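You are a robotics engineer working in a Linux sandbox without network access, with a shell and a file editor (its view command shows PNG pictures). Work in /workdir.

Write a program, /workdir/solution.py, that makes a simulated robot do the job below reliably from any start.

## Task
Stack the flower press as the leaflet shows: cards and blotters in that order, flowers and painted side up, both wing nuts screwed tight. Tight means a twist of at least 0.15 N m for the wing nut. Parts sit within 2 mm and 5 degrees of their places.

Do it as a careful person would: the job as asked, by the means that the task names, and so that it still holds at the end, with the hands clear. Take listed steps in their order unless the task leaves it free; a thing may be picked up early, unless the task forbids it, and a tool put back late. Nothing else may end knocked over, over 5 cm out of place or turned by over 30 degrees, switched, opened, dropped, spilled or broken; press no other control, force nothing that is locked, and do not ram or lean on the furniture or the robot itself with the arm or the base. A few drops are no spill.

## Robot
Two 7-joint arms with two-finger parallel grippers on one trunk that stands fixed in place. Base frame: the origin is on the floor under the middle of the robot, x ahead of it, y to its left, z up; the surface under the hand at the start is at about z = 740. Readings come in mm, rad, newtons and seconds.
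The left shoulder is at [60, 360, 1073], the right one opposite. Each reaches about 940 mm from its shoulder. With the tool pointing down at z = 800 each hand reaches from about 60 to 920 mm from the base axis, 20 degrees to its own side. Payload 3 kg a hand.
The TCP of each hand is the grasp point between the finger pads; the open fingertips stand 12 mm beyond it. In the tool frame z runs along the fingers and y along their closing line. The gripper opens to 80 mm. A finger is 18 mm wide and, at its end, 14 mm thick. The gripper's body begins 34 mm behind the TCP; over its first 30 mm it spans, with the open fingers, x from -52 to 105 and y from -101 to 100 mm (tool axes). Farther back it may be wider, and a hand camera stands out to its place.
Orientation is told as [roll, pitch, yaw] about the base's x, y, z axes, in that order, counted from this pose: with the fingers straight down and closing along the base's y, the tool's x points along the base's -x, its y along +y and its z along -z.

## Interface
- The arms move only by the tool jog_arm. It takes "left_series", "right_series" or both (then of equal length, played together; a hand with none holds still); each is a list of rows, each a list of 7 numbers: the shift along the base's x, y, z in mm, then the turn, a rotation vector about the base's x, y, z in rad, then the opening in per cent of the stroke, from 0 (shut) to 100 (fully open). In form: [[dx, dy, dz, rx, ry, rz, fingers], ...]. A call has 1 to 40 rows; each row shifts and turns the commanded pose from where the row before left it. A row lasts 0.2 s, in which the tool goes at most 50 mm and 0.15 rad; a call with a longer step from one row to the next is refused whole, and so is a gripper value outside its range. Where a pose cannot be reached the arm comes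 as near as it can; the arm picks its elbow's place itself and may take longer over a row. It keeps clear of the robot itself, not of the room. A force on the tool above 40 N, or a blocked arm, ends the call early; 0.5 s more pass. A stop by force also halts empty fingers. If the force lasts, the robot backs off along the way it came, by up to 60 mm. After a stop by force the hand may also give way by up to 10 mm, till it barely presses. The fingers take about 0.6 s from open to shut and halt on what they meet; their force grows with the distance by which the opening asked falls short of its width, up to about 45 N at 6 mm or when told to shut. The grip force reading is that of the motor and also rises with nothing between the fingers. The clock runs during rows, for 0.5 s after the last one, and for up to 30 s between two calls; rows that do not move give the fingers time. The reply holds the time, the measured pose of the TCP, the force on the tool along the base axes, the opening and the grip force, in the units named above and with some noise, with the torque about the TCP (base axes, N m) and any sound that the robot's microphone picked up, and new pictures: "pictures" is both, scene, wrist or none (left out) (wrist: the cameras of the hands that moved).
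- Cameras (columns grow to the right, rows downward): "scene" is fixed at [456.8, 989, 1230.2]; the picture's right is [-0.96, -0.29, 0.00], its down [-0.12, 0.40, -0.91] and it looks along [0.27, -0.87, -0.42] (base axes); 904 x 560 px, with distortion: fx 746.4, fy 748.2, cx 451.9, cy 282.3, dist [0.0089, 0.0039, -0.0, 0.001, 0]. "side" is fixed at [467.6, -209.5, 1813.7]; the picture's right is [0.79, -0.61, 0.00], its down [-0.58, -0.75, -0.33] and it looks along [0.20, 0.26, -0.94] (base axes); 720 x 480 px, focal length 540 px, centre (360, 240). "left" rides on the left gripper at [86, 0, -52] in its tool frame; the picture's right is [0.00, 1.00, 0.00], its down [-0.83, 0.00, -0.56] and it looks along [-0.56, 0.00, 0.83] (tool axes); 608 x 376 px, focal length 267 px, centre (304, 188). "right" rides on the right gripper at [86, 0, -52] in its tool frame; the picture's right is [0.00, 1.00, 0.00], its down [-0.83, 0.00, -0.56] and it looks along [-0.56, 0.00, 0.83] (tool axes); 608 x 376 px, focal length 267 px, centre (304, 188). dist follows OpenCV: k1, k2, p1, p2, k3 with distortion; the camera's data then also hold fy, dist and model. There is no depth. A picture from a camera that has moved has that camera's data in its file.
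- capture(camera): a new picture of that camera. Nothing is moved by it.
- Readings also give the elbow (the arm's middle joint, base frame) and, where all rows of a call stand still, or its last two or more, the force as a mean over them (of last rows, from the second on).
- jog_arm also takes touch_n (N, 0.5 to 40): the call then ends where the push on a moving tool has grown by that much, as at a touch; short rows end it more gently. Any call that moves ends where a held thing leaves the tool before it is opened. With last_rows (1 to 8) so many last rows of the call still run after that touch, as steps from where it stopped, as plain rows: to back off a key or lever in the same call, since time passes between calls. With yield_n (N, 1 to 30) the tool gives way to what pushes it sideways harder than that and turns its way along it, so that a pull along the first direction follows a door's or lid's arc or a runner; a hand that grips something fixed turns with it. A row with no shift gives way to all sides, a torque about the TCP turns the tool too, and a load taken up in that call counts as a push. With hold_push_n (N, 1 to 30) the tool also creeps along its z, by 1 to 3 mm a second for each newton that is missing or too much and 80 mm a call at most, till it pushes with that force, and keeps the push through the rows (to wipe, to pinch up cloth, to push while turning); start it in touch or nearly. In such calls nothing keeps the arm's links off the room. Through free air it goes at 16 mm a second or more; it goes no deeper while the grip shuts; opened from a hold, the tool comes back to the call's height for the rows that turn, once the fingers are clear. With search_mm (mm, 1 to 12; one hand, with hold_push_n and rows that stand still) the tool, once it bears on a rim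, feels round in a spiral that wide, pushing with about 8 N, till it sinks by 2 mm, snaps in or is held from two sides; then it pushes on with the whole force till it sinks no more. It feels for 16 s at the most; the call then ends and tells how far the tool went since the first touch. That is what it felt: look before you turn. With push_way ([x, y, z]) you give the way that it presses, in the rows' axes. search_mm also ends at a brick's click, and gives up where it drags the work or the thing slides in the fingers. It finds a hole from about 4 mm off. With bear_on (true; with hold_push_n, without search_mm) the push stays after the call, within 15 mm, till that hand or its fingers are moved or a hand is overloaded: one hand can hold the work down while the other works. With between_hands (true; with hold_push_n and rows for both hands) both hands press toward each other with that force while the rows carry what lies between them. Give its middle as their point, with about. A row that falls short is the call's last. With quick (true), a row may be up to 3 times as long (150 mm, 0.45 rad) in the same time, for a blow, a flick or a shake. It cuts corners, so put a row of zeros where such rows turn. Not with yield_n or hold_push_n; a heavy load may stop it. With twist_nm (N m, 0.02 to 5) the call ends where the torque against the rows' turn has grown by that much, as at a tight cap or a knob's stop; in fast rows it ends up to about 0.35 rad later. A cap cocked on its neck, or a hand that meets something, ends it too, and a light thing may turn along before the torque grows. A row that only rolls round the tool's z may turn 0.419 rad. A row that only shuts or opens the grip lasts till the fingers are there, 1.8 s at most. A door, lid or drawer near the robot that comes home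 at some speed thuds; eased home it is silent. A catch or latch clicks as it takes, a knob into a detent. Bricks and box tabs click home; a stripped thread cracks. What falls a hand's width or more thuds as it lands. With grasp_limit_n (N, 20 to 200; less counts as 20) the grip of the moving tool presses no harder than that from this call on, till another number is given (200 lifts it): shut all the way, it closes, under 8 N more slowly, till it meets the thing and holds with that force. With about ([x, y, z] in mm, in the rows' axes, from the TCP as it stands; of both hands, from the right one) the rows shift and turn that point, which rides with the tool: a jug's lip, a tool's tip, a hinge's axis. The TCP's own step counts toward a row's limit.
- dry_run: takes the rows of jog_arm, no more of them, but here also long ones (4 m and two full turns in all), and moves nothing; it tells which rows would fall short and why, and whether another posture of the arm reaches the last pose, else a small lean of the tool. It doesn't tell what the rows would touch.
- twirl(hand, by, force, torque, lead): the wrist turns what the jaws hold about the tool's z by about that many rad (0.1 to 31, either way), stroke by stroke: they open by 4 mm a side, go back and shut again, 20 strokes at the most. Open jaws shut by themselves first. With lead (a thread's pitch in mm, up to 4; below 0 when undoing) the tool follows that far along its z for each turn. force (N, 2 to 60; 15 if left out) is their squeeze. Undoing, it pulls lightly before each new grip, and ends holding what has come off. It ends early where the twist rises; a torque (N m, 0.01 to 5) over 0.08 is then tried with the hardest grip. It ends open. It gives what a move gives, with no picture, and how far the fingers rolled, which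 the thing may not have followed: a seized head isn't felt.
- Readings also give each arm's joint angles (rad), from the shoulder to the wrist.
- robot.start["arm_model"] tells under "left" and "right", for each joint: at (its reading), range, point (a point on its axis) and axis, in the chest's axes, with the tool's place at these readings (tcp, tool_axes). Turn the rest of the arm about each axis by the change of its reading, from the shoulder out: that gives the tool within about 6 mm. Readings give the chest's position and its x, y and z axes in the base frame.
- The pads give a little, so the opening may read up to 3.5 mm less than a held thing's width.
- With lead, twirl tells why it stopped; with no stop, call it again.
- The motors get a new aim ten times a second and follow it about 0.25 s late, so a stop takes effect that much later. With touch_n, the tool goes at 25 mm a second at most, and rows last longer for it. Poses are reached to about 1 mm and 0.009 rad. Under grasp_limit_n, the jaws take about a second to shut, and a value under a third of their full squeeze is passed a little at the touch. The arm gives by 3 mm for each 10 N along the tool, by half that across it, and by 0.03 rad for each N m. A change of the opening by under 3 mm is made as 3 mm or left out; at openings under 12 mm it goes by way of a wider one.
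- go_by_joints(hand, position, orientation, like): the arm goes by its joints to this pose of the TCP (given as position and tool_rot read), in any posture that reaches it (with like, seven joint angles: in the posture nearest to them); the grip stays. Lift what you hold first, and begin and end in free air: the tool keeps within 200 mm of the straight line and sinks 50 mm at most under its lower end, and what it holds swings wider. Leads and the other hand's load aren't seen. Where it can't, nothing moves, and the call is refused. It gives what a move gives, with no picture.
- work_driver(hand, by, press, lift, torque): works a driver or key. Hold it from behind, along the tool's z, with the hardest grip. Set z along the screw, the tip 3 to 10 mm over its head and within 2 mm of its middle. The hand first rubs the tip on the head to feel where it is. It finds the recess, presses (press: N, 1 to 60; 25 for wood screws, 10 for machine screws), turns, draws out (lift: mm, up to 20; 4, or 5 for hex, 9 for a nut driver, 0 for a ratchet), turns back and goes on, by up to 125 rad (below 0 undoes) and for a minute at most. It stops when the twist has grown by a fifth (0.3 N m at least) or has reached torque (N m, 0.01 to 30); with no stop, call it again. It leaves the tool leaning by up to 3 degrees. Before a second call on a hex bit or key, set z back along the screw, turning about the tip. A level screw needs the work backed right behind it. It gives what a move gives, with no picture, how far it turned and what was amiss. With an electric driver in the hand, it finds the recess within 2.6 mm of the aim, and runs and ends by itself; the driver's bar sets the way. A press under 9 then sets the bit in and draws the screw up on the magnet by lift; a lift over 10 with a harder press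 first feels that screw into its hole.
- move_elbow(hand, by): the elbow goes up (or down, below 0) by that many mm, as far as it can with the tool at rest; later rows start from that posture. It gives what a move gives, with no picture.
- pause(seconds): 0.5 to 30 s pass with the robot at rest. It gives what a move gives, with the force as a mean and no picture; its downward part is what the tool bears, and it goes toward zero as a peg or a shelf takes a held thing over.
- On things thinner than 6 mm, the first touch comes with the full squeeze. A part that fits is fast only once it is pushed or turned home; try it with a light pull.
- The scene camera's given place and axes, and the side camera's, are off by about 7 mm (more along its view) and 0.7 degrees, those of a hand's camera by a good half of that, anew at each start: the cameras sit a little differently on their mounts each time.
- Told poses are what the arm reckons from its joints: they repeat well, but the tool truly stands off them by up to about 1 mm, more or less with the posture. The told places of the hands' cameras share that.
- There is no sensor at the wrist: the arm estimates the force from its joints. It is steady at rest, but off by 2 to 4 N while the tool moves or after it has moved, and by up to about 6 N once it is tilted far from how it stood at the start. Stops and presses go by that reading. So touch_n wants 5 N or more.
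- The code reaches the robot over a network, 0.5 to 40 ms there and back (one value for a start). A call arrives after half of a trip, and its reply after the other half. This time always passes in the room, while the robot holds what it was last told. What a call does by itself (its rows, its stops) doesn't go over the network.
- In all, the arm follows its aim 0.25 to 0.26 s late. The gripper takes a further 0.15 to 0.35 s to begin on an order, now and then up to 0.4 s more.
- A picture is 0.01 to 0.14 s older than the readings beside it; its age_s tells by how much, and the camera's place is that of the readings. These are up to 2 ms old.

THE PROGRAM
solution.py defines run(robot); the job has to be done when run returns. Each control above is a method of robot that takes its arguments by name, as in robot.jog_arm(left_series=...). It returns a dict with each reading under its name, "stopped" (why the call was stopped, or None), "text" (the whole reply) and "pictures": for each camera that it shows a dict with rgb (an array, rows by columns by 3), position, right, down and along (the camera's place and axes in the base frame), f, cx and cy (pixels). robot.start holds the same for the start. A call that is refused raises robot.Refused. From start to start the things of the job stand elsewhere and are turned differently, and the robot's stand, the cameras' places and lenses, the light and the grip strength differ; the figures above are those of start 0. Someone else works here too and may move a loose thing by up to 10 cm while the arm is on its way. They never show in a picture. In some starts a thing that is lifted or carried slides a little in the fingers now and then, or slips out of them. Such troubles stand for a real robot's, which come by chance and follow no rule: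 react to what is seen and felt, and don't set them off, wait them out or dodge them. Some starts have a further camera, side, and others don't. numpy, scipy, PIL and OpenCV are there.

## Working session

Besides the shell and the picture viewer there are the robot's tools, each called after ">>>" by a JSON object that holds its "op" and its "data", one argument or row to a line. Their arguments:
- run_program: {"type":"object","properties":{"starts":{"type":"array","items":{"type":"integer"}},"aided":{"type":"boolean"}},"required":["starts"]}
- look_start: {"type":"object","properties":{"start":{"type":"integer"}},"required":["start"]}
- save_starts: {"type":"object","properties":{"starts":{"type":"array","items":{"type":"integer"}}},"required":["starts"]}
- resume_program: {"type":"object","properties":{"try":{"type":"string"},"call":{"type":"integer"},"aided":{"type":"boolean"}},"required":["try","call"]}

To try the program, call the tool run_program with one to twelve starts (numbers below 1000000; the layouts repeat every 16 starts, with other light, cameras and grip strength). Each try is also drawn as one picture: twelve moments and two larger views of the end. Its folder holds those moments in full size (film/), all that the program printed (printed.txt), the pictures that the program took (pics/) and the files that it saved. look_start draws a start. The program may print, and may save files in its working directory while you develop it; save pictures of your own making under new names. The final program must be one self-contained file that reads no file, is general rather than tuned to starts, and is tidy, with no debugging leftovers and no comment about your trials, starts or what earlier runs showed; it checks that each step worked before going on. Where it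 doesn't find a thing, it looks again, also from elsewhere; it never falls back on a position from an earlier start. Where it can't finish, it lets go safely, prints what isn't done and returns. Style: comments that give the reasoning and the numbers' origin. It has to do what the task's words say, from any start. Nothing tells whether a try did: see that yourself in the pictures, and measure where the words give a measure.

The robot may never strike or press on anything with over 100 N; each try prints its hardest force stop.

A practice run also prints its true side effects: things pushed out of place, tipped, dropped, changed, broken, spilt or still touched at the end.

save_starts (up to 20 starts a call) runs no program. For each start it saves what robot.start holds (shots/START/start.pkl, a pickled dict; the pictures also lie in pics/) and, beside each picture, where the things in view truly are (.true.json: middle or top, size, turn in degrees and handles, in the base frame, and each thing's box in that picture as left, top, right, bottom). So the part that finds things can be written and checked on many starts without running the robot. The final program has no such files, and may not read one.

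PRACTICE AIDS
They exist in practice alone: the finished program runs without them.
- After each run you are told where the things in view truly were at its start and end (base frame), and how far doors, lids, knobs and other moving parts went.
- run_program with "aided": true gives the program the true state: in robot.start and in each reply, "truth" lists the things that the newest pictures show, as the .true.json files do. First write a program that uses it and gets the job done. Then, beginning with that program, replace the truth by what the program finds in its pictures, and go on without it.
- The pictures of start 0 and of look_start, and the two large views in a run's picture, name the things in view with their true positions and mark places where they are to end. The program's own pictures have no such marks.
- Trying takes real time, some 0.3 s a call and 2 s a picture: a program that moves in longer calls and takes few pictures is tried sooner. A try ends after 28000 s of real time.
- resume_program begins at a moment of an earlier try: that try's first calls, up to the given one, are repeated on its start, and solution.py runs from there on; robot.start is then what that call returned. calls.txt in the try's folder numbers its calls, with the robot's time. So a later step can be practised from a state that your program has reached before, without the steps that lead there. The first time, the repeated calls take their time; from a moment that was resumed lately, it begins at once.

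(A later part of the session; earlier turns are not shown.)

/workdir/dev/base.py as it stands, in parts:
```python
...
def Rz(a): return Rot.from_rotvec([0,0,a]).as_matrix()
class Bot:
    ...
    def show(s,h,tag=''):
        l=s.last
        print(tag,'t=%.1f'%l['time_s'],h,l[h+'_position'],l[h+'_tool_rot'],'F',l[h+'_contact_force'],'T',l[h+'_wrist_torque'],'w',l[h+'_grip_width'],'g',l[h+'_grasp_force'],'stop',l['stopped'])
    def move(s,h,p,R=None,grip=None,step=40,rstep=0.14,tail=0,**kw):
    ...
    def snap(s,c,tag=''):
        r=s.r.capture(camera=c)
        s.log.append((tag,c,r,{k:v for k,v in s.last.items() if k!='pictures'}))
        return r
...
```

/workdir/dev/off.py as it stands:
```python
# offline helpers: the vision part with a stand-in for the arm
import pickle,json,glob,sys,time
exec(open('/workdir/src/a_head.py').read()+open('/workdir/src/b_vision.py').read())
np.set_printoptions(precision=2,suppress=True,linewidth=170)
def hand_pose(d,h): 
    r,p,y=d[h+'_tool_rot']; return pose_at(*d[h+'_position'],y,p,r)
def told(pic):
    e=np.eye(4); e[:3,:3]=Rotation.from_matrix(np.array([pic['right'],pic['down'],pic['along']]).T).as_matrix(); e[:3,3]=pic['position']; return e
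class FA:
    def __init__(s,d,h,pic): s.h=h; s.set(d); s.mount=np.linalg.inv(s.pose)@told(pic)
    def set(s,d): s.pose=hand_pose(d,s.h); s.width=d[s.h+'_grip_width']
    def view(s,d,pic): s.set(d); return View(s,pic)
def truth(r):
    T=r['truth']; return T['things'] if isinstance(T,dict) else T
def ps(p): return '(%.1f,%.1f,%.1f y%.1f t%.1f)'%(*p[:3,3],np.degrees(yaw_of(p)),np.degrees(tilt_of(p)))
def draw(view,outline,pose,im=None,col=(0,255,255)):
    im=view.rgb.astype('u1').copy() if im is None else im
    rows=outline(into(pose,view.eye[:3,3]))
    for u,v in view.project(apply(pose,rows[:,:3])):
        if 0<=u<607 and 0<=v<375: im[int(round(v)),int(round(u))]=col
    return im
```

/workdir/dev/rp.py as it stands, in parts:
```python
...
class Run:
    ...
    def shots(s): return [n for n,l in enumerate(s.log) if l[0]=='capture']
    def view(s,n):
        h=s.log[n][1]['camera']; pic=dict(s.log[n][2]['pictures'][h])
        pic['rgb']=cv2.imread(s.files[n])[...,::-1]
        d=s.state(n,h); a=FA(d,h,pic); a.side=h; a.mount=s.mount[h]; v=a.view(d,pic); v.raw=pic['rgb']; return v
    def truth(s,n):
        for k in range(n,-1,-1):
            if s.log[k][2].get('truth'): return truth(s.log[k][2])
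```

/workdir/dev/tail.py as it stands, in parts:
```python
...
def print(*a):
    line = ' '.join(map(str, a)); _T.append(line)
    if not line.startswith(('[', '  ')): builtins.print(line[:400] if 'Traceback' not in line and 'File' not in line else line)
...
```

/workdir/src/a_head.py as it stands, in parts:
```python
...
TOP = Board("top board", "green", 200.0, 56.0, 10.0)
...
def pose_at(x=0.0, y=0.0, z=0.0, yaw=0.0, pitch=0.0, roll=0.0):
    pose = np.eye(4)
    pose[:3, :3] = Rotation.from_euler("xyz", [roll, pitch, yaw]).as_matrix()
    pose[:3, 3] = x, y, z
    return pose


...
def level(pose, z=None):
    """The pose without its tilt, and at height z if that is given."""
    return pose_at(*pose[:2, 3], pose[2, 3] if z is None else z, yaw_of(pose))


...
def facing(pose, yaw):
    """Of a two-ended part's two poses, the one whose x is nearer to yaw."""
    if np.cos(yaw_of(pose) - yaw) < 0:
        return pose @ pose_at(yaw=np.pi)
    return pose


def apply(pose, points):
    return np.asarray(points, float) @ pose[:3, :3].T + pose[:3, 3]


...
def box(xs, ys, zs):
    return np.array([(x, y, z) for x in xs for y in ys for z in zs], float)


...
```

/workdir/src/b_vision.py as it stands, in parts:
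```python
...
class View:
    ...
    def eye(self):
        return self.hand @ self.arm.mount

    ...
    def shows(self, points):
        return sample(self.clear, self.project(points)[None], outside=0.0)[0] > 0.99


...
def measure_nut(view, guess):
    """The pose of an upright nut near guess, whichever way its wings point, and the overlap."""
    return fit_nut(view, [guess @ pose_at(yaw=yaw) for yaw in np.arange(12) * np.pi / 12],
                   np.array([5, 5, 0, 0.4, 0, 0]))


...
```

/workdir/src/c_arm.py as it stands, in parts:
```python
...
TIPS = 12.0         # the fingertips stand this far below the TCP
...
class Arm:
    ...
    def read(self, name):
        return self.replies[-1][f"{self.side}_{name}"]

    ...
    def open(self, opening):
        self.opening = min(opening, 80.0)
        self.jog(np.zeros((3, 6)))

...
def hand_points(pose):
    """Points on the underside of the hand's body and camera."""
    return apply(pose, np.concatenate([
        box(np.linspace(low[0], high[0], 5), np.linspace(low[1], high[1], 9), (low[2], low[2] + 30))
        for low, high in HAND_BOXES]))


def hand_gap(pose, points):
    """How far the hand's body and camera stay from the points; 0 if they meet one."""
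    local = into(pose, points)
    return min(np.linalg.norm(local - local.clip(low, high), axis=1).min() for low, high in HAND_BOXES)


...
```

View /workdir/shots/4/pics/000_scene.png

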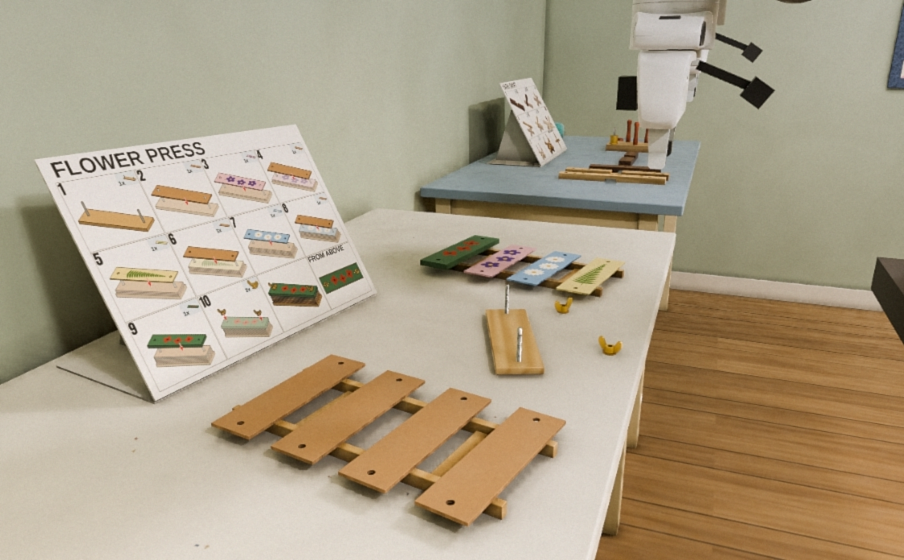

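```bash
cd /workdir && cat dev/jv.py; cat > dev/t_rake.py <<'E'
from jv import *
import os
def things(st):
    T=[]
    for f in sorted(glob.glob(f'/workdir/shots/{st}/pics/*.true.json')):
        j=json.load(open(f))['things']
        for t in j:
            if not any(u['name']==t['name'] and u['centre']==t['centre'] for u in T): T.append(t)
    return T
SH={'right':np.array([60,-360,1073.]),'left':np.array([60,360,1073.])}
for st in range(16):
    T=things(st)
    print(st,'tilts',set(t['tilt'] for t in T),[(t['name'],t['centre'],t['yaw'],t['size']) for t in T if 'leaf' in t['name']])
    for t in T:
        if any(k in t['name'] for k in('card','blot','top')):
            s=min(np.linalg.norm(np.array(t['centre'])+(0,0,210)-v) for v in SH.values())
            if s>775: print('    ',t['name'],t['centre'],t['yaw'],round(s))
E
cd dev && python3 t_rake.py
```

```text
# views from a run's pictures alone (told mount)
from off import *
def jview(run,name,width=80.):
    h=name.split('_')[1]; st=int(run.split('start')[1])
    d=pickle.load(open(f'/workdir/shots/{st}/start.pkl','rb')); a=FA(d,h,d['pictures'][h])
    pic=json.load(open(f'/workdir/runs/{run}/pics/{name}.json')); pic['rgb']=cv2.imread(f'/workdir/runs/{run}/pics/{name}.png')[...,::-1]
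    a.pose=told(pic)@np.linalg.inv(a.mount); a.width=width; v=View(a,pic); v.raw=pic['rgb']; return v
0 tilts {0} []
     press card [847.0, 435.0, 756.0] -76.0 798
     top board [799.0, -134.0, 759.0] -86.0 780
1 tilts {0} []
2 tilts {0} [('leaflet', [965.0, 73.0, 873.0], -83.0, [420.0, 193.0, 265.0])]
3 tilts {0} []
     top board [811.0, -190.0, 759.0] -85.0 777
4 tilts {0} []
     pansy blotter [812.0, -190.0, 755.0] -99.0 779
     press card [886.0, 381.0, 756.0] -100.0 833
     top board [896.0, -207.0, 759.0] -101.0 856
5 tilts {0} []
     top board [868.0, -123.0, 759.0] -100.0 848
6 tilts {0} []
     top board [852.0, -111.0, 759.0] -92.0 837
7 tilts {0} [('leaflet', [959.0, 254.0, 873.0], -98.0, [420.0, 193.0, 265.0])]
8 tilts {0} []
9 tilts {0} []
10 tilts {0} []
     press card [835.0, 296.0, 756.0] -88.0 785
11 tilts {0} []
12 tilts {0} []
     top board [775.0, 20.0, 759.0] -84.0 799
13 tilts {0} [('leaflet', [960.0, 137.0, 873.0], -90.0, [420.0, 193.0, 265.0])]
     top board [881.0, -237.0, 759.0] -98.0 837
14 tilts {0} [('leaflet', [942.0, 54.0, 873.0], -91.0, [420.0, 193.0, 265.0])]
15 tilts {0} []
```

```bash
cd /workdir && grep survey runs/015_*/trace.txt | cut -c1-170; cat > dev/t_rake2.py <<'E'
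exec(open('/workdir/src/a_head.py').read()+open('/workdir/src/b_vision.py').read()+open('/workdir/src/c_arm.py').read())
sh=np.array([60,-360,1073.])
for name,pose in (('4',pose_at(896,-207,764,np.radians(79))),('5',pose_at(868,-123,764,np.radians(80))),('6',pose_at(852,-111,764,np.radians(88)))):
  board=TOP
  bearing=np.arctan2(pose[1,3]-sh[1],pose[0,3]-sh[0])
  outward=facing(level(pose)@pose_at(yaw=np.pi/2),bearing)
  for lean in np.radians(np.arange(20,45,2)):
    hand = outward @ pose_at(yaw=np.pi, pitch=lean)
    corner = apply(outward, (board.width / 2 + 6 + (board.thick + 3) * np.tan(lean), 0, -board.thick - 3))
    hand[:3, 3] = corner - hand[:3, :3] @ (9, 0, -TIPS)
    print(name,round(np.degrees(lean)),'stretch %.0f'%np.linalg.norm(apply(hand,(0,0,210))-sh),'low %.0f'%hand_points(hand)[:,2].min(),'gap to board %.1f'%hand_gap(hand,apply(pose,box(np.linspace(-100,100,21),np.linspace(-28,28,9),(0,)))),hand[:3,3].round())
E
python3 dev/t_rake2.py
```

```text
runs/015_start0/trace.txt:[31 t55] survey press (625.0,139.0,797.0 y111.0 t0.0) leaflet (957.0,31.0,740.0 y1.0 t0.0) sheets 8 nuts [[733.0, 35.0], [786.0, 102.0]]
runs/015_start12/trace.txt:[27 t45] survey press (631.0,178.0,797.0 y3.0 t0.0) leaflet (870.0,355.0,740.0 y10.0 t0.0) sheets 8 nuts [[887.0, 97.0], [649.0, 346.0]]
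runs/015_start3/trace.txt:[31 t58] survey press (679.0,151.0,797.0 y12.0 t0.0) leaflet (942.0,82.0,740.0 y-6.0 t0.0) sheets 8 nuts [[529.0, 152.0], [692.0, 37.0]]
runs/015_start4/trace.txt:[29 t51] survey press (694.0,136.0,797.0 y114.0 t0.0) leaflet (999.0,235.0,740.0 y-9.0 t0.0) sheets 8 nuts [[572.0, 113.0], [662.0, -8.0]]
runs/015_start5/trace.txt:[29 t51] survey press (622.0,133.0,797.0 y84.0 t0.0) leaflet (915.0,241.0,740.0 y-4.0 t0.0) sheets 8 nuts [[714.0, 171.0], [838.0, 58.0]]
runs/015_start7/trace.txt:[29 t51] survey press (604.0,226.0,797.0 y6.0 t0.0) leaflet (861.0,271.0,740.0 y-7.0 t0.0) sheets 8 nuts [[725.0, 73.0], [760.0, 183.0]]
4 20 stretch 831 low 778 gap to board 14.0 [ 938. -215.  765.]
4 22 stretch 825 low 776 gap to board 12.0 [ 938. -215.  765.]
4 24 stretch 819 low 774 gap to board 9.9 [ 938. -215.  766.]
4 26 stretch 813 low 772 gap to board 7.8 [ 938. -215.  766.]
4 28 stretch 808 low 770 gap to board 5.7 [ 938. -215.  766.]
4 30 stretch 803 low 767 gap to board 3.6 [ 939. -215.  766.]
4 32 stretch 798 low 765 gap to board 1.7 [ 939. -215.  766.]
4 34 stretch 793 low 763 gap to board 0.6 [ 939. -215.  766.]
4 36 stretch 788 low 761 gap to board 0.0 [ 939. -215.  766.]
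4 38 stretch 784 low 759 gap to board 0.0 [ 939. -215.  766.]
4 40 stretch 780 low 757 gap to board 0.0 [ 939. -215.  766.]
4 42 stretch 776 low 754 gap to board 0.0 [ 940. -215.  766.]
4 44 stretch 772 low 752 gap to board 0.0 [ 940. -216.  766.]
5 20 stretch 824 low 778 gap to board 14.0 [ 910. -130.  765.]
5 22 stretch 818 low 776 gap to board 12.0 [ 910. -130.  765.]
5 24 stretch 813 low 774 gap to board 9.9 [ 910. -130.  766.]
5 26 stretch 807 low 772 gap to board 7.8 [ 911. -130.  766.]
5 28 stretch 802 low 770 gap to board 5.7 [ 911. -131.  766.]
5 30 stretch 797 low 767 gap to board 3.6 [ 911. -131.  766.]
5 32 stretch 792 low 765 gap to board 1.7 [ 911. -131.  766.]
5 34 stretch 788 low 763 gap to board 0.6 [ 911. -131.  766.]
5 36 stretch 783 low 761 gap to board 0.0 [ 911. -131.  766.]
5 38 stretch 779 low 759 gap to board 0.0 [ 911. -131.  766.]
5 40 stretch 776 low 757 gap to board 0.0 [ 911. -131.  766.]
5 42 stretch 772 low 754 gap to board 0.0 [ 912. -131.  766.]
5 44 stretch 769 low 752 gap to board 0.0 [ 912. -131.  766.]
6 20 stretch 811 low 778 gap to board 14.0 [ 895. -113.  765.]
6 22 stretch 805 low 776 gap to board 12.0 [ 895. -113.  765.]
6 24 stretch 799 low 774 gap to board 9.9 [ 895. -113.  766.]
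6 26 stretch 793 low 772 gap to board 7.8 [ 895. -113.  766.]
6 28 stretch 788 low 770 gap to board 5.7 [ 895. -113.  766.]
6 30 stretch 782 low 767 gap to board 3.6 [ 895. -113.  766.]
6 32 stretch 777 low 765 gap to board 1.7 [ 895. -113.  766.]
6 34 stretch 772 low 763 gap to board 0.6 [ 895. -113.  766.]
6 36 stretch 768 low 761 gap to board 0.0 [ 896. -113.  766.]
6 38 stretch 763 low 759 gap to board 0.0 [ 896. -113.  766.]
6 40 stretch 759 low 757 gap to board 0.0 [ 896. -113.  766.]
6 42 stretch 755 low 754 gap to board 0.0 [ 896. -113.  766.]
6 44 stretch 752 low 752 gap to board 0.0 [ 897. -113.  766.]
```

```bash
cd /workdir && python3 - <<'E'
import pickle,numpy as np
d=pickle.load(open('shots/4/start.pkl','rb'))
m=d['arm_model']['right']
print(m.keys() if isinstance(m,dict) else type(m))
for k,v in m.items():
    if isinstance(v,list) and isinstance(v[0],dict):
        for j in v: print(j)
    else: print(k,v)
E
```

```text
dict_keys(['at', 'range', 'point', 'axis', 'slides', 'tcp', 'tool_axes'])
at [0.00977, -0.21555, 0.00559, 2.38237, 0.00105, 0.97599, 0.01501]
range [[-2.86234, 2.86234], [-1.72788, 1.72788], [-2.86234, 2.86234], [0.10472, 3.03687], [-2.86234, 2.86234], [-0.57596, 3.12414], [-3.64774, 2.07694]]
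point [[60.0, -360.0, 0.0], [60.0, -360.0, 0.0], [-7.6, -360.7, 308.7], [73.0, -359.4, 326.3], [437.1, -354.0, 179.0], [437.1, -354.0, 179.0], [524.9, -352.8, 71.9]]
axis [[0.0, 0.0, 1.0], [-0.0098, 1.0, 0.0], [-0.2138, -0.0021, 0.9769], [-0.0153, 0.9999, -0.0012], [0.8275, 0.012, -0.5614], [-0.0147, 0.9999, -0.0003], [-0.0012, -0.0004, -1.0]]
slides [False, False, False, False, False, False, False]
tcp [524.8, -352.8, -28.1]
tool_axes [[-1.0, 0.0003, 0.0012], [0.0003, 1.0, -0.0004], [-0.0012, -0.0004, -1.0]]
```

```bash
cd /workdir && tail -5 runs/015_start4/calls.txt | cut -c1-200; cat dev/e5.py | head -50; cat dev/base.py
```

```text
231 362.8 s jog_arm
232 362.8 s capture
233 367.3 s jog_arm
234 367.3 s capture
235 370.7 s jog_arm
def run(robot):
    b=Bot(robot); st=robot.start
    base=things(st,'press base')[0]; cards=sorted(things(st,'press card'),key=lambda t:t['centre'][0])
    b.move('right',[500,-200,1050],Rz(0),tail=2); b.move('left',[500,300,1050],Rz(0),tail=2)
    b.snap('left','over'); b.snap('right','over')
    for h,t,s in(('left',cards[1],1),('right',things(st,'daisy blotter')[0],-1)):
        c=np.array(t['centre']); y0=np.radians(t['yaw']+(0 if s>0 else 180))
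        for dy,z in((s*np.pi/2,880),(s*np.pi,830),(s*np.pi/2,800),(0,830),(0,790)):
            b.move(h,[c[0],c[1],z],Rz(y0+dy),tail=2); b.snap(h,'sheet')
        b.move(h,[c[0],c[1],880]); b.move(h,[520,s*380,950],Rz(-s*np.pi/2))
    h='left'; by=np.radians(base['yaw']); by=(by+np.pi)%np.pi-np.pi; bc=np.array(base['centre']); u=np.array([np.cos(by),np.sin(by),0]); bc[2]=0
    for off,z,dy in((0,860,0),(0,820,0),(156,820,0),(-78,820,0),(-78,820,np.pi/2),(-78,830,-np.pi/3)):
        b.move(h,bc+off*u+[0,0,z],Rz(by+dy),tail=2); b.snap(h,'base')
    n=min(things(st,'wing nut'),key=lambda t:t['centre'][0]); ny=np.radians(n['yaw']); ny=(ny+np.pi-.5)%np.pi-np.pi+.5; n=np.array(n['centre']); n[2]=0
    for off,z,dy in((75,820,0),(30,800,0),(0,790,0),(0,790,0.8)):
        b.move(h,n+Rz(ny+dy)@[off,0,z],Rz(ny+dy),tail=2); b.snap(h,'nut')
    b.save()
import numpy as np, json, pickle, math
from scipy.spatial.transform import Rotation as Rot
R0=np.diag([-1.,1.,-1.])
def Rz(a): return Rot.from_rotvec([0,0,a]).as_matrix()
class Bot:
    def __init__(s,robot):
        s.r=robot; s.last=robot.start; s.grip={'left':100.,'right':100.}; s.log=[]
        s.cmd={h:s.pose(h) for h in('left','right')}
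    def pose(s,h):
        return np.array(s.last[h+'_position'],float), Rot.from_euler('xyz',s.last[h+'_tool_rot']).as_matrix()
    def show(s,h,tag=''):
        l=s.last
        print(tag,'t=%.1f'%l['time_s'],h,l[h+'_position'],l[h+'_tool_rot'],'F',l[h+'_contact_force'],'T',l[h+'_wrist_torque'],'w',l[h+'_grip_width'],'g',l[h+'_grasp_force'],'stop',l['stopped'])
    def move(s,h,p,R=None,grip=None,step=40,rstep=0.14,tail=0,**kw):
        p0,Rc=s.cmd[h]
        if R is None: R=Rc
        if grip is not None: s.grip[h]=grip
        d=np.array(p,float)-p0; w=Rot.from_matrix(R@Rc.T).as_rotvec()
        n=max(1,int(np.ceil(max(np.linalg.norm(d)/step,np.linalg.norm(w)/rstep))))
        rows=[[*(d/n),*(w/n),s.grip[h]]]*n+[[0]*6+[s.grip[h]]]*tail
        rows=[[float(x) for x in r] for r in rows]
        while rows:
            s.last=s.r.jog_arm(**{h+'_series':rows[:40]},**kw); rows=rows[40:]
            if s.last['stopped']: break
        s.cmd[h]=(np.array(p,float),R) if not s.last['stopped'] else s.pose(h)
        return s.last
    def snap(s,c,tag=''):
        r=s.r.capture(camera=c)
        s.log.append((tag,c,r,{k:v for k,v in s.last.items() if k!='pictures'}))
        return r
    def save(s): pickle.dump(s.log,open('log.pkl','wb'))
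def things(r,name): return [t for t in (r['truth']['things'] if isinstance(r['truth'],dict) else r['truth']) if t['name']==name]
```

```bash
cd /workdir && cat > dev/e6.py <<'E'
def run(robot):
    b=Bot(robot); h='right'; b.show(h)
    u=np.array([np.cos(np.radians(-10.9)),np.sin(np.radians(-10.9)),0]); c=np.array([895.6,-207.1,764])
    lean=np.radians(20)
    # camera on the far side: yaw = outward + pi, pitch = lean
    R=Rot.from_euler('xyz',[0,lean,np.radians(-10.9)+np.pi]).as_matrix()
    corner=c-u*20
    p=corner-R@np.array([9,0,-12])
    p0,R0_=b.pose(h); print(p,p0)
    # go round by the wrist's middle
    y0=b.last[h+'_tool_rot'][2]; print(y0)
    b.move(h,[800,-230,850],Rz(np.radians(125)),grip=100)
    b.move(h,p+[0,0,30],R,tail=2); b.show(h,'above')
    b.move(h,p+[0,0,4],R,tail=3,step=8); b.show(h,'above')
    b.move(h,p+[0,0,-2],R,tail=3,step=1); b.show(h,'pressed')
    for k in range(4):
        b.move(h,p+[0,0,-2]-u*20*(k+1),R,tail=3,step=4); b.show(h,'drag')
    b.move(h,b.pose(h)[0]+[0,0,50],R,tail=2,step=10)
    b.snap('right'); b.snap('scene')
E
cat dev/base.py dev/e6.py > solution.py
```

```text
(no output)
```

>>> {"op": "resume_program", "data": {
  "try": "015_start4",
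  "call": 234
}}

```text
start 4: the program ran to its end; ended at 387 s after 11 calls; force stops 0; side effects: none; picture: runs/016_start4/film.png
truly, at the start (base frame, mm): press base middle [703.0, 131.0, 768.0], turned -69.0 degrees; press card middle [633.0, 431.0, 756.0], turned -103.0 degrees; pansy blotter middle [812.0, -190.0, 755.0], turned -99.0 degrees; press card middle [718.0, 414.0, 756.0], turned -102.0 degrees; fern blotter middle [643.0, -158.0, 755.0], turned -100.0 degrees; press card middle [802.0, 398.0, 756.0], turned -101.0 degrees; daisy blotter middle [727.0, -174.0, 755.0], turned -102.0 degrees; press card middle [886.0, 381.0, 756.0], turned -100.0 degrees; top board middle [896.0, -207.0, 759.0], turned -101.0 degrees; wing nut middle [573.0, 117.0, 750.0], turned -22.0 degrees; wing nut middle [662.0, -11.0, 750.0], turned 54.0 degrees; drying rest middle [769.0, -182.0, 747.0], turned -101.0 degrees; drying rest middle [760.0, 406.0, 747.0], turned -101.0 degrees
truly, at the end (base frame, mm): press base middle [643.0, 121.0, 768.0], turned -68.0 degrees; press card middle [643.0, 121.0, 754.0], turned -68.0 degrees; pansy blotter middle [643.0, 121.0, 757.0], turned -68.0 degrees; press card middle [643.0, 120.0, 761.0], turned -68.0 degrees; fern blotter middle [644.0, 121.0, 764.0], turned -68.0 degrees; press card middle [643.0, 121.0, 768.0], turned -68.0 degrees; daisy blotter middle [642.0, 121.0, 771.0], turned -68.0 degrees; press card middle [643.0, 121.0, 775.0], turned -68.0 degrees; top board middle [891.0, -207.0, 759.0], turned -103.0 degrees; wing nut middle [573.0, 117.0, 750.0], turned -22.0 degrees; wing nut middle [662.0, -11.0, 750.0], turned 54.0 degrees; drying rest middle [769.0, -182.0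, 747.0], turned -101.0 degrees; drying rest middle [760.0, 406.0, 747.0], turned -101.0 degrees
 t=367.3 right [834.6, -224.7, 835.0] [0.005, -0.002, 1.412] F [-1.1, -2.0, 0.5] T [0.21, -0.16, 0.04] w 71.3 g 0.0 stop None
[ 880.23528404 -204.14122207  778.35449274] [ 834.6 -224.7  835. ]
1.412
above t=371.4 right [880.4, -204.5, 808.9] [-0.005, 0.347, 2.955] F [-2.0, -0.1, 0.3] T [0.05, -0.24, 0.11] w 79.9 g 0.1 stop None
above t=373.3 right [880.2, -204.5, 782.6] [-0.005, 0.347, 2.955] F [-2.0, -0.2, 0.8] T [0.08, -0.29, 0.13] w 79.9 g 0.0 stop None
pressed t=375.6 right [880.5, -204.5, 778.3] [-0.002, 0.349, 2.955] F [-1.3, -0.1, 4.2] T [0.0, -0.08, 0.11] w 79.9 g 0.1 stop None
drag t=377.9 right [860.2, -201.1, 777.3] [-0.005, 0.347, 2.955] F [-0.5, -0.4, 1.1] T [0.03, 0.04, 0.09] w 79.9 g 0.1 stop None
drag t=380.0 right [840.7, -197.0, 776.7] [-0.005, 0.347, 2.955] F [-0.9, -0.7, -0.3] T [-0.03, -0.28, 0.15] w 79.9 g 0.0 stop None
drag t=382.3 right [821.0, -193.4, 777.3] [-0.005, 0.347, 2.955] F [0.0, 0.1, 0.0] T [-0.07, -0.1, 0.15] w 79.9 g 0.1 stop None
drag t=384.6 right [801.7, -189.7, 776.7] [-0.005, 0.347, 2.955] F [-0.2, -0.1, -0.3] T [-0.01, -0.11, 0.1] w 79.9 g 0.1 stop None
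```

```bash
cd /workdir && python3 - <<'E'
import pickle,numpy as np
L=pickle.load(open('runs/015_start0/log.pkl','rb'))
def show(n):
    name,kw,r=L[n]
    if name!='jog_arm': print(n,name); return
    h='left' if 'left_series' in kw else 'right'; s=np.array(kw[h+'_series'])
    print(n,h[0],len(s),s[:,:6].sum(0).round(2)[[0,1,2,5]],s[-1,6].round(),{k:v for k,v in kw.items() if 'series' not in k},'z',r[h+'_position'][2],'yaw',r[h+'_tool_rot'][2],'Fz',r[h+'_contact_force'][2],'tw',r[h+'_wrist_torque'][2],'w',r[h+'_grip_width'],(r['stopped'] or '')[:40])
idx=[n for n,l in enumerate(L) if l[1].get('hold_push_n')]
print(idx)
for n in range(idx[0]-3,idx[2]+3): show(n)
print()
j=[n for n in idx if L[n][1]['hold_push_n']>20]
for n in range(j[0]-3,j[0]+24): show(n)
E
```

```text
[251, 259, 264, 270, 278, 284, 290, 298, 304, 309, 310, 311, 312, 313, 314, 315, 322, 323, 324, 325, 326, 327, 328, 336, 337, 338, 339, 340, 347, 348, 399, 407, 415, 420, 425, 430, 435, 440, 448, 455, 456, 457, 458, 459, 460, 461, 497, 498, 499, 500, 501, 502, 503, 504, 512, 513, 514, 515, 516, 517, 518, 526, 527, 528, 529, 530, 531, 537, 538]
248 l 2 [-0.13 -0.32  0.4  -0.  ] 0.0 {} z 819.8 yaw 1.299 Fz -2.7 tw 0.19 w 11.3 
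249 l 2 [-0.53  0.18  0.2  -0.  ] 0.0 {} z 819.9 yaw 1.299 Fz -2.4 tw 0.13 w 11.3 
250 l 11 [  0.    0.  -12.5   0. ] 0.0 {'touch_n': 5} z 809.5 yaw 1.299 Fz -1.0 tw -0.01 w 11.3 stopped in row 11 (left hand): the force
251 l 16 [ 0.    0.    0.   -3.14] 0.0 {'hold_push_n': 6} z 808.9 yaw -1.843 Fz 7.1 tw -0.14 w 11.3 
252 l 3 [0. 0. 0. 0.] 60.0 {} z 808.9 yaw -1.841 Fz 3.1 tw -0.14 w 48.3 
253 l 3 [ 0.   0.  26.1  0. ] 75.0 {} z 833.1 yaw -1.841 Fz 1.3 tw 0.2 w 60.3 
254 l 3 [-13.58 -48.33   1.9   -0.  ] 75.0 {} z 835.2 yaw -1.848 Fz 1.3 tw 0.18 w 60.3 
255 capture
256 l 24 [13.82 48.65 -0.2   3.12] 60.0 {} z 835.2 yaw 1.276 Fz 2.1 tw 0.24 w 48.3 
257 l 4 [ -0.18   0.15 -26.3   -0.  ] 60.0 {} z 808.4 yaw 1.274 Fz 2.3 tw 0.05 w 48.3 
258 l 3 [0. 0. 0. 0.] 0.0 {'grasp_limit_n': 30} z 808.5 yaw 1.274 Fz 2.7 tw 0.09 w 11.5 
259 l 16 [ 0.    0.    0.   -3.12] 0.0 {'hold_push_n': 6} z 808.1 yaw -1.841 Fz 7.2 tw 0.02 w 11.3 
260 l 3 [0. 0. 0. 0.] 60.0 {} z 808.1 yaw -1.841 Fz 1.2 tw -0.02 w 48.3 
261 l 11 [0.   0.   0.   3.14] 60.0 {} z 805.5 yaw 1.306 Fz 1.2 tw 0.09 w 48.3 
262 l 2 [ 0.22 -0.05  2.9  -0.01] 60.0 {} z 808.5 yaw 1.299 Fz 0.8 tw 0.14 w 48.3 
263 l 3 [0. 0. 0. 0.] 0.0 {'grasp_limit_n': 30} z 808.5 yaw 1.299 Fz 0.9 tw 0.15 w 11.3 
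264 l 16 [ 0.    0.    0.   -3.14] 0.0 {'hold_push_n': 6} z 808.0 yaw -1.853 Fz 7.8 tw 0.09 w 11.3 
265 l 3 [0. 0. 0. 0.] 60.0 {} z 808.0 yaw -1.855 Fz 1.0 tw 0.06 w 48.3 
266 l 11 [0.   0.   0.   3.14] 60.0 {} z 805.5 yaw 1.299 Fz 1.5 tw -0.14 w 48.3 

306 l 11 [0.   0.   0.   3.14] 60.0 {} z 802.9 yaw 1.301 Fz 0.6 tw 0.09 w 48.3 
307 l 2 [ 0.32 -1.05  2.01 -0.  ] 60.0 {} z 805.2 yaw 1.295 Fz 1.0 tw 0.11 w 48.3 
308 l 3 [0. 0. 0. 0.] 0.0 {'grasp_limit_n': 200} z 805.1 yaw 1.295 Fz 2.1 tw 0.17 w 11.0 
309 l 6 [ 0.    0.    0.   -0.45] 0.0 {'hold_push_n': 26, 'twist_nm': 0.4} z 804.9 yaw 0.847 Fz 24.3 tw 0.09 w 11.0 
310 l 6 [ 0.    0.    0.   -0.45] 0.0 {'hold_push_n': 26, 'twist_nm': 0.4} z 804.4 yaw 0.396 Fz 23.9 tw 0.01 w 11.0 
311 l 6 [ 0.    0.    0.   -0.45] 0.0 {'hold_push_n': 26, 'twist_nm': 0.4} z 804.3 yaw -0.049 Fz 27.3 tw 0.0 w 11.0 
312 l 6 [ 0.    0.    0.   -0.45] 0.0 {'hold_push_n': 26, 'twist_nm': 0.4} z 804.1 yaw -0.501 Fz 24.9 tw -0.04 w 11.0 
313 l 6 [ 0.    0.    0.   -0.45] 0.0 {'hold_push_n': 26, 'twist_nm': 0.4} z 804.0 yaw -0.944 Fz 26.6 tw 0.07 w 11.0 
314 l 6 [ 0.    0.    0.   -0.45] 0.0 {'hold_push_n': 26, 'twist_nm': 0.4} z 804.0 yaw -1.395 Fz 27.8 tw -0.03 w 11.0 
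315 l 6 [ 0.    0.    0.   -0.45] 0.0 {'hold_push_n': 26, 'twist_nm': 0.4} z 803.9 yaw -1.843 Fz 27.0 tw -0.08 w 11.0 
316 l 3 [0. 0. 0. 0.] 60.0 {} z 804.0 yaw -1.843 Fz 0.9 tw 0.02 w 48.1 
317 l 11 [0.   0.   0.   3.14] 60.0 {} z 798.6 yaw 1.293 Fz 16.0 tw -0.16 w 48.8 
318 l 2 [-1.08  2.65  5.81  0.01] 60.0 {} z 799.8 yaw 1.305 Fz 4.4 tw -0.05 w 48.1 
319 l 2 [ 0.82 -1.45  4.61 -0.01] 60.0 {} z 802.7 yaw 1.297 Fz 1.5 tw 0.2 w 48.1 
320 l 2 [ 0.62 -0.25  1.71  0.  ] 60.0 {} z 804.3 yaw 1.297 Fz 0.1 tw -0.09 w 48.1 
321 l 3 [0. 0. 0. 0.] 0.0 {'grasp_limit_n': 200} z 804.7 yaw 1.296 Fz 1.4 tw -0.02 w 10.6 
322 l 6 [ 0.    0.    0.   -0.45] 0.0 {'hold_push_n': 26, 'twist_nm': 0.4} z 804.7 yaw 0.85 Fz 25.3 tw 0.17 w 10.6 
323 l 6 [ 0.    0.    0.   -0.45] 0.0 {'hold_push_n': 26, 'twist_nm': 0.4} z 804.5 yaw 0.399 Fz 23.6 tw -0.01 w 10.6 
324 l 6 [ 0.    0.    0.   -0.45] 0.0 {'hold_push_n': 26, 'twist_nm': 0.4} z 804.4 yaw -0.047 Fz 25.2 tw -0.02 w 10.6 
325 l 6 [ 0.    0.    0.   -0.45] 0.0 {'hold_push_n': 26, 'twist_nm': 0.4} z 804.2 yaw -0.499 Fz 27.1 tw 0.04 w 10.6 
326 l 6 [ 0.    0.    0.   -0.45] 0.0 {'hold_push_n': 26, 'twist_nm': 0.4} z 804.0 yaw -0.946 Fz 27.4 tw 0.03 w 10.6 
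327 l 6 [ 0.    0.    0.   -0.45] 0.0 {'hold_push_n': 26, 'twist_nm': 0.4} z 803.9 yaw -1.403 Fz 26.8 tw 0.0 w 10.6 
328 l 6 [ 0.    0.    0.   -0.45] 0.0 {'hold_push_n': 26, 'twist_nm': 0.4} z 803.7 yaw -1.85 Fz 28.1 tw -0.04 w 10.6 
329 l 3 [0. 0. 0. 0.] 60.0 {} z 803.7 yaw -1.85 Fz 1.3 tw 0.03 w 47.6 
330 l 11 [0.   0.   0.   3.14] 60.0 {} z 799.0 yaw 1.299 Fz 13.6 tw 0.03 w 47.6 
331 l 2 [-3.38 -0.45  4.91 -0.01] 60.0 {} z 799.3 yaw 1.295 Fz 4.9 tw -0.04 w 47.6 
332 l 2 [ 1.52  0.25  4.61 -0.  ] 60.0 {} z 802.0 yaw 1.281 Fz 1.2 tw -0.03 w 47.6 
```

```bash
cd /workdir && grep -n "measure_nut\|on bolt\|nut in hand\|fetch\|Trying" runs/015_start0/trace.txt runs/015_start12/trace.txt | cut -c1-190; cat > dev/t_nut.py <<'E'
from rp import *
ims=[]
for name,first in (('015_start0',225),('015_start12',250)):
    R=Run(name)
    for n in R.shots():
        if n<first: continue
        v=R.view(n); T=R.truth(n) or []
        for t in T:
            if t['name']!='wing nut' or t.get('tilt',0)>10: continue
            g=pose_at(*t['centre'][:2],t['foot_top_z'][0])
            if not v.shows(apply(g,[(0,0,9)]))[0]: continue
            p,q=measure_nut(v,g@pose_at(2,-2))
            print(name,n,t['centre'],t['yaw'],'d%.0f'%np.linalg.norm(v.eye[:3,3]-g[:3,3]),ps(p),'%.2f'%q)
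E
cd dev && python3 t_nut.py
```

```text
runs/015_start0/trace.txt:54:[232 t371] measure_nut (788.4,104.1,740.0 y-26.8 t0.0) q0.73
runs/015_start0/trace.txt:55:[232 t371] measure_nut (736.2,38.2,740.0 y-172.8 t0.0) q0.72
runs/015_start0/trace.txt:56:  nut in hand (0.0,0.0,-16.6 y-1.4 t4.6) (0.1,-0.0,-18.2 y33.3 t9.0) (0.1,-0.1,-18.6 y34.6 t13.5) top q0.79 hole [ 0.7 -0.6  0. ] tip [ 0. -0.  0.]
runs/015_start0/trace.txt:58:[255 t403] measure_nut (600.3,208.9,791.9 y-107.0 t0.0) q0.82
runs/015_start0/trace.txt:59:  on bolt [ 0.2  0.1 -5.1] 0.82 turned 1.0
runs/015_start0/trace.txt:99:[365 t603] measure_nut (736.9,38.3,740.0 y6.9 t0.0) q0.72
runs/015_start0/trace.txt:100:  nut in hand (0.0,0.0,-16.7 y-1.3 t1.0) (0.0,-0.0,-18.7 y0.5 t14.2) (-0.0,-0.0,-19.0 y1.7 t15.3) top q0.78 hole [-0.8 -1.1  0. ] tip [-0.2 -0.5  0. ]
runs/015_start0/trace.txt:105:[403 t653] measure_nut (762.6,189.7,791.9 y-104.3 t0.0) q0.83
runs/015_start0/trace.txt:106:  on bolt [ 1.5 -0.6 -5.1] 0.83 turned 1.0
runs/015_start0/trace.txt:123:Trying again to screw a wing nut on: the fingers missed the nut's boss.
runs/015_start0/trace.txt:133:[493 t830] measure_nut (758.9,171.9,787.4 y-102.7 t0.0) q0.84
runs/015_start0/trace.txt:134:  on bolt [-0.   0.6 -9.6] 0.84 turned 10.0
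runs/015_start12/trace.txt:30:Trying again to lay the fern blotter: it slipped out of the fingers.
runs/015_start12/trace.txt:63:[257 t406] measure_nut (652.1,346.2,740.0 y128.1 t0.0) q0.76
runs/015_start12/trace.txt:64:Trying again to screw a wing nut on: it slipped out of the fingers.
runs/015_start12/trace.txt:67:[274 t430] measure_nut (687.9,168.1,792.4 y137.1 t0.0) q0.00
runs/015_start12/trace.txt:68:  on bolt [ 0.   0.  -4.6] 0.00 turned 0.0
runs/015_start12/trace.txt:69:[276 t434] measure_nut (693.4,257.4,740.0 y46.1 t0.0) q0.74
runs/015_start12/trace.txt:70:[276 t434] measure_nut (894.8,97.1,740.0 y140.5 t0.0) q0.70
runs/015_start12/trace.txt:71:[291 t453] fetch_nut (708.4,287.4,740.0 y48.8 t0.0)
runs/015_start12/trace.txt:72:[293 t455] measure_nut (708.8,287.0,740.0 y48.1 t0.0) q0.75
runs/015_start12/trace.txt:73:[293 t455] measure_nut (895.5,97.5,740.0 y148.4 t0.0) q0.71
runs/015_start12/trace.txt:74:Trying again to screw a wing nut on: the nut is not where it was.
runs/015_start12/trace.txt:77:[302 t472] measure_nut (681.9,159.7,792.4 y64.3 t0.0) q0.00
runs/015_start12/trace.txt:78:  on bolt [-5.9 -8.1 -4.6] 0.00 turned 0.0
runs/015_start12/trace.txt:79:[304 t476] measure_nut (708.1,286.9,740.0 y47.9 t0.0) q0.78
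runs/015_start12/trace.txt:80:[304 t476] measure_nut (893.6,97.8,740.0 y149.3 t0.0) q0.68
runs/015_start12/trace.txt:81:Trying again to screw a wing nut on: the nut is not where it was.
runs/015_start12/trace.txt:84:[313 t494] measure_nut (687.9,167.9,792.4 y137.1 t0.0) q0.00
runs/015_start12/trace.txt:85:  on bolt [ 0.   0.  -4.6] 0.00 turned 0.0
runs/015_start12/trace.txt:86:[315 t498] measure_nut (708.4,287.0,740.0 y49.1 t0.0) q0.76
runs/015_start12/trace.txt:87:[315 t498] measure_nut (894.6,97.8,740.0 y150.4 t0.0) q0.70
runs/015_start12/trace.txt:88:Trying again to screw a wing nut on: the nut is not where it was.
runs/015_start12/trace.txt:91:[324 t516] measure_nut (687.8,168.2,792.4 y137.1 t0.0) q0.00
runs/015_start12/trace.txt:92:  on bolt [ 0.   0.  -4.6] 0.00 turned 0.0
runs/015_start12/trace.txt:93:[326 t520] measure_nut (708.5,286.7,740.0 y49.5 t0.0) q0.80
runs/015_start12/trace.txt:94:[326 t520] measure_nut (894.6,97.0,740.0 y159.7 t0.0) q0.69
runs/015_start12/trace.txt:95:Trying again to screw a wing nut on: the nut is not where it was.
runs/015_start12/trace.txt:98:[335 t539] measure_nut (679.3,161.1,792.4 y64.7 t0.0) q0.00
runs/015_start12/trace.txt:99:  on bolt [-9.  -6.7 -4.6] 0.00 turned 0.0
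runs/015_start12/trace.txt:100:[337 t543] measure_nut (708.5,286.9,740.0 y48.4 t0.0) q0.78
runs/015_start12/trace.txt:101:[337 t543] measure_nut (895.0,97.4,740.0 y152.2 t0.0) q0.68
runs/015_start12/trace.txt:102:Trying again to screw a wing nut on: the nut is not where it was.
runs/015_start12/trace.txt:107:[352 t566] measure_nut (687.8,168.3,792.4 y137.1 t0.0) q0.00
runs/015_start12/trace.txt:108:  on bolt [ 0.   0.  -4.6] 0.00 turned 0.0
runs/015_start12/trace.txt:109:[354 t570] measure_nut (708.8,287.0,740.0 y48.5 t0.0) q0.77
runs/015_start12/trace.txt:110:[354 t570] measure_nut (894.9,97.5,740.0 y139.8 t0.0) q0.67
runs/015_start12/trace.txt:111:Trying again to screw a wing nut on: the nut is not where it was.
015_start0 227 [788.0, 105.0, 750.0] -30.0 d202 (788.8,105.0,740.0 y146.6 t0.0) 0.88
015_start0 230 [737.0, 39.0, 750.0] 9.0 d276 (737.1,37.4,740.0 y10.1 t0.0) 0.84
015_start0 232 [737.0, 39.0, 750.0] 9.0 d258 (736.2,38.2,740.0 y7.2 t0.0) 0.76
015_start0 232 [788.0, 105.0, 750.0] -30.0 d269 (788.5,104.3,740.0 y-27.5 t0.0) 0.77
015_start0 235 [737.0, 39.0, 750.0] 9.0 d148 (736.8,38.1,740.0 y11.0 t0.0) 0.85
015_start0 235 [788.0, 105.0, 750.0] -30.0 d136 (788.7,104.2,740.0 y150.9 t0.0) 0.75
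015_start0 242 [737.0, 39.0, 750.0] 9.0 d127 (736.7,38.1,740.0 y8.9 t0.0) 0.85
015_start0 242 [788.0, 105.0, 750.0] -30.0 d111 (788.2,104.0,740.0 y150.0 t0.0) 0.82
015_start0 245 [619.0, 273.0, 829.0] 73.0 d112 (620.1,271.3,819.0 y37.6 t0.0) 0.68
015_start0 255 [737.0, 39.0, 750.0] 9.0 d285 (737.6,37.8,740.0 y10.0 t0.0) 0.85
015_start0 255 [600.0, 210.0, 802.0] -107.0 d101 (600.4,208.9,792.0 y73.1 t0.0) 0.84
015_start0 353 [737.0, 39.0, 750.0] 9.0 d274 (737.1,37.9,740.0 y9.7 t0.0) 0.84
015_start0 353 [601.0, 210.0, 797.0] 98.0 d99 (601.4,209.7,787.0 y98.1 t0.0) 0.67
015_start0 355 [737.0, 39.0, 750.0] 9.0 d417 (735.5,38.6,740.0 y4.6 t0.0) 0.69
015_start0 355 [601.0, 210.0, 797.0] 98.0 d304 (601.5,209.7,787.0 y92.7 t0.0) 0.63
015_start0 357 [737.0, 39.0, 750.0] 9.0 d268 (737.3,38.1,740.0 y7.6 t0.0) 0.81
015_start0 357 [601.0, 210.0, 797.0] 98.0 d101 (601.3,209.5,787.0 y98.3 t0.0) 0.63
015_start0 359 [737.0, 39.0, 750.0] 9.0 d250 (736.8,38.0,740.0 y9.7 t0.0) 0.79
015_start0 361 [737.0, 39.0, 750.0] 9.0 d268 (737.6,38.0,740.0 y6.5 t0.0) 0.81
015_start0 361 [601.0, 210.0, 797.0] 98.0 d99 (601.5,209.5,787.0 y97.8 t0.0) 0.65
015_start0 363 [737.0, 39.0, 750.0] 9.0 d269 (737.2,37.9,740.0 y9.7 t0.0) 0.81
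015_start0 363 [601.0, 210.0, 797.0] 98.0 d99 (601.4,209.3,787.0 y97.8 t0.0) 0.65
015_start0 365 [737.0, 39.0, 750.0] 9.0 d252 (736.8,38.4,740.0 y-170.9 t0.0) 0.75
015_start0 368 [737.0, 39.0, 750.0] 9.0 d137 (736.4,38.1,740.0 y9.6 t0.0) 0.79
015_start0 375 [737.0, 39.0, 750.0] 9.0 d113 (736.8,38.2,740.0 y108.2 t0.0) 0.76
015_start0 378 [780.0, 256.0, 828.0] 75.0 d113 (780.2,256.0,818.0 y-175.1 t0.0) 0.77
015_start0 403 [763.0, 191.0, 802.0] -104.0 d100 (762.7,189.8,792.0 y75.9 t0.0) 0.85
015_start0 471 [759.0, 173.0, 798.0] 77.0 d201 (760.6,172.1,788.0 y76.1 t0.0) 0.59
015_start0 471 [598.0, 139.0, 797.0] 117.0 d120 (599.0,137.7,787.0 y115.3 t0.0) 0.62
015_start0 473 [759.0, 173.0, 798.0] 77.0 d354 (759.8,172.3,788.0 y175.3 t0.0) 0.56
015_start0 473 [598.0, 139.0, 797.0] 117.0 d280 (598.9,137.8,787.0 y122.5 t0.0) 0.62
015_start0 475 [759.0, 173.0, 798.0] 77.0 d204 (760.6,172.9,788.0 y78.3 t0.0) 0.79
015_start0 475 [598.0, 139.0, 797.0] 117.0 d99 (598.7,138.2,787.0 y116.7 t0.0) 0.66
015_start0 477 [759.0, 173.0, 798.0] 77.0 d452 (759.4,171.8,788.0 y90.0 t0.0) 0.63
015_start0 477 [598.0, 139.0, 797.0] 117.0 d359 (598.4,137.2,787.0 y125.9 t0.0) 0.55
015_start0 479 [759.0, 173.0, 798.0] 77.0 d210 (760.5,172.7,788.0 y78.8 t0.0) 0.80
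015_start0 479 [598.0, 139.0, 797.0] 117.0 d102 (598.8,138.0,787.0 y116.8 t0.0) 0.65
015_start0 481 [759.0, 173.0, 798.0] 77.0 d202 (760.7,172.3,788.0 y79.1 t0.0) 0.79
015_start0 481 [598.0, 139.0, 797.0] 117.0 d100 (598.8,137.9,787.0 y116.6 t0.0) 0.65
015_start0 483 [759.0, 173.0, 798.0] 77.0 d190 (760.9,173.0,788.0 y78.4 t0.0) 0.74
015_start0 485 [759.0, 173.0, 798.0] 77.0 d383 (759.3,173.2,788.0 y70.0 t0.0) 0.65
015_start0 485 [598.0, 139.0, 797.0] 117.0 d293 (599.1,138.5,787.0 y109.9 t0.0) 0.59
015_start0 487 [759.0, 173.0, 798.0] 77.0 d208 (760.3,172.7,788.0 y76.6 t0.0) 0.79
015_start0 487 [598.0, 139.0, 797.0] 117.0 d100 (598.9,138.1,787.0 y116.6 t0.0) 0.63
015_start0 489 [759.0, 173.0, 798.0] 77.0 d208 (759.8,172.6,788.0 y76.8 t0.0) 0.78
015_start0 489 [598.0, 139.0, 797.0] 117.0 d101 (598.7,137.8,787.0 y116.6 t0.0) 0.63
015_start0 491 [759.0, 173.0, 798.0] 77.0 d202 (760.6,172.7,788.0 y79.7 t0.0) 0.78
015_start0 491 [598.0, 139.0, 797.0] 117.0 d99 (598.8,137.9,787.0 y116.9 t0.0) 0.65
015_start0 493 [759.0, 173.0, 798.0] 77.0 d105 (758.9,172.2,788.0 y76.5 t0.0) 0.85
015_start0 493 [598.0, 139.0, 797.0] 117.0 d208 (596.2,138.0,787.0 y-177.1 t0.0) 0.53
015_start12 253 [652.0, 345.0, 750.0] -54.0 d274 (652.4,346.9,740.0 y127.1 t0.0) 0.77
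015_start12 255 [652.0, 345.0, 750.0] -54.0 d274 (652.5,346.7,740.0 y127.1 t0.0) 0.75
015_start12 257 [652.0, 345.0, 750.0] -54.0 d250 (652.1,346.1,740.0 y127.4 t0.0) 0.79
015_start12 260 [652.0, 345.0, 750.0] -54.0 d133 (651.9,345.9,740.0 y126.5 t0.0) 0.82
015_start12 267 [653.0, 346.0, 750.0] -54.0 d107 (651.8,346.0,740.0 y74.4 t0.0) 0.78
015_start12 276 [694.0, 257.0, 750.0] 49.0 d249 (693.3,257.5,740.0 y-134.0 t0.0) 0.78
015_start12 279 [694.0, 257.0, 750.0] 49.0 d138 (693.1,257.5,740.0 y48.8 t0.0) 0.86
015_start12 293 [709.0, 287.0, 750.0] 49.0 d249 (708.8,286.9,740.0 y47.8 t0.0) 0.78
015_start12 293 [893.0, 97.0, 750.0] -33.0 d395 (895.2,97.7,740.0 y138.8 t0.0) 0.75
015_start12 296 [709.0, 287.0, 750.0] 49.0 d132 (708.9,287.0,740.0 y47.0 t0.0) 0.58
015_start12 304 [709.0, 287.0, 750.0] 49.0 d249 (708.2,287.0,740.0 y47.9 t0.0) 0.81
015_start12 304 [893.0, 97.0, 750.0] -33.0 d395 (893.6,97.8,740.0 y149.7 t0.0) 0.72
015_start12 307 [709.0, 287.0, 750.0] 49.0 d132 (708.8,287.0,740.0 y46.5 t0.0) 0.60
015_start12 315 [709.0, 287.0, 750.0] 49.0 d249 (708.4,286.8,740.0 y48.5 t0.0) 0.79
015_start12 315 [893.0, 97.0, 750.0] -33.0 d396 (894.5,97.7,740.0 y154.0 t0.0) 0.75
015_start12 318 [709.0, 287.0, 750.0] 49.0 d132 (709.1,286.9,740.0 y47.2 t0.0) 0.56
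015_start12 326 [709.0, 287.0, 750.0] 49.0 d249 (708.6,286.8,740.0 y49.0 t0.0) 0.82
015_start12 326 [893.0, 97.0, 750.0] -33.0 d395 (894.6,97.0,740.0 y154.2 t0.0) 0.73
015_start12 329 [709.0, 287.0, 750.0] 49.0 d132 (709.0,287.1,740.0 y47.9 t0.0) 0.61
015_start12 337 [709.0, 287.0, 750.0] 49.0 d248 (708.4,287.2,740.0 y48.3 t0.0) 0.81
015_start12 337 [893.0, 97.0, 750.0] -33.0 d394 (894.9,97.4,740.0 y150.6 t0.0) 0.73
015_start12 340 [709.0, 287.0, 750.0] 49.0 d133 (709.2,287.0,740.0 y47.3 t0.0) 0.56
015_start12 346 [709.0, 287.0, 750.0] 49.0 d420 (707.8,287.4,740.0 y-133.1 t0.0) 0.65
015_start12 346 [893.0, 97.0, 750.0] -33.0 d543 (893.5,96.9,740.0 y160.3 t0.0) 0.56
015_start12 354 [709.0, 287.0, 750.0] 49.0 d250 (708.7,287.0,740.0 y48.4 t0.0) 0.80
015_start12 354 [893.0, 97.0, 750.0] -33.0 d395 (894.4,97.1,740.0 y151.2 t0.0) 0.71
015_start12 357 [709.0, 287.0, 750.0] 49.0 d132 (709.2,287.4,740.0 y47.5 t0.0) 0.60
```

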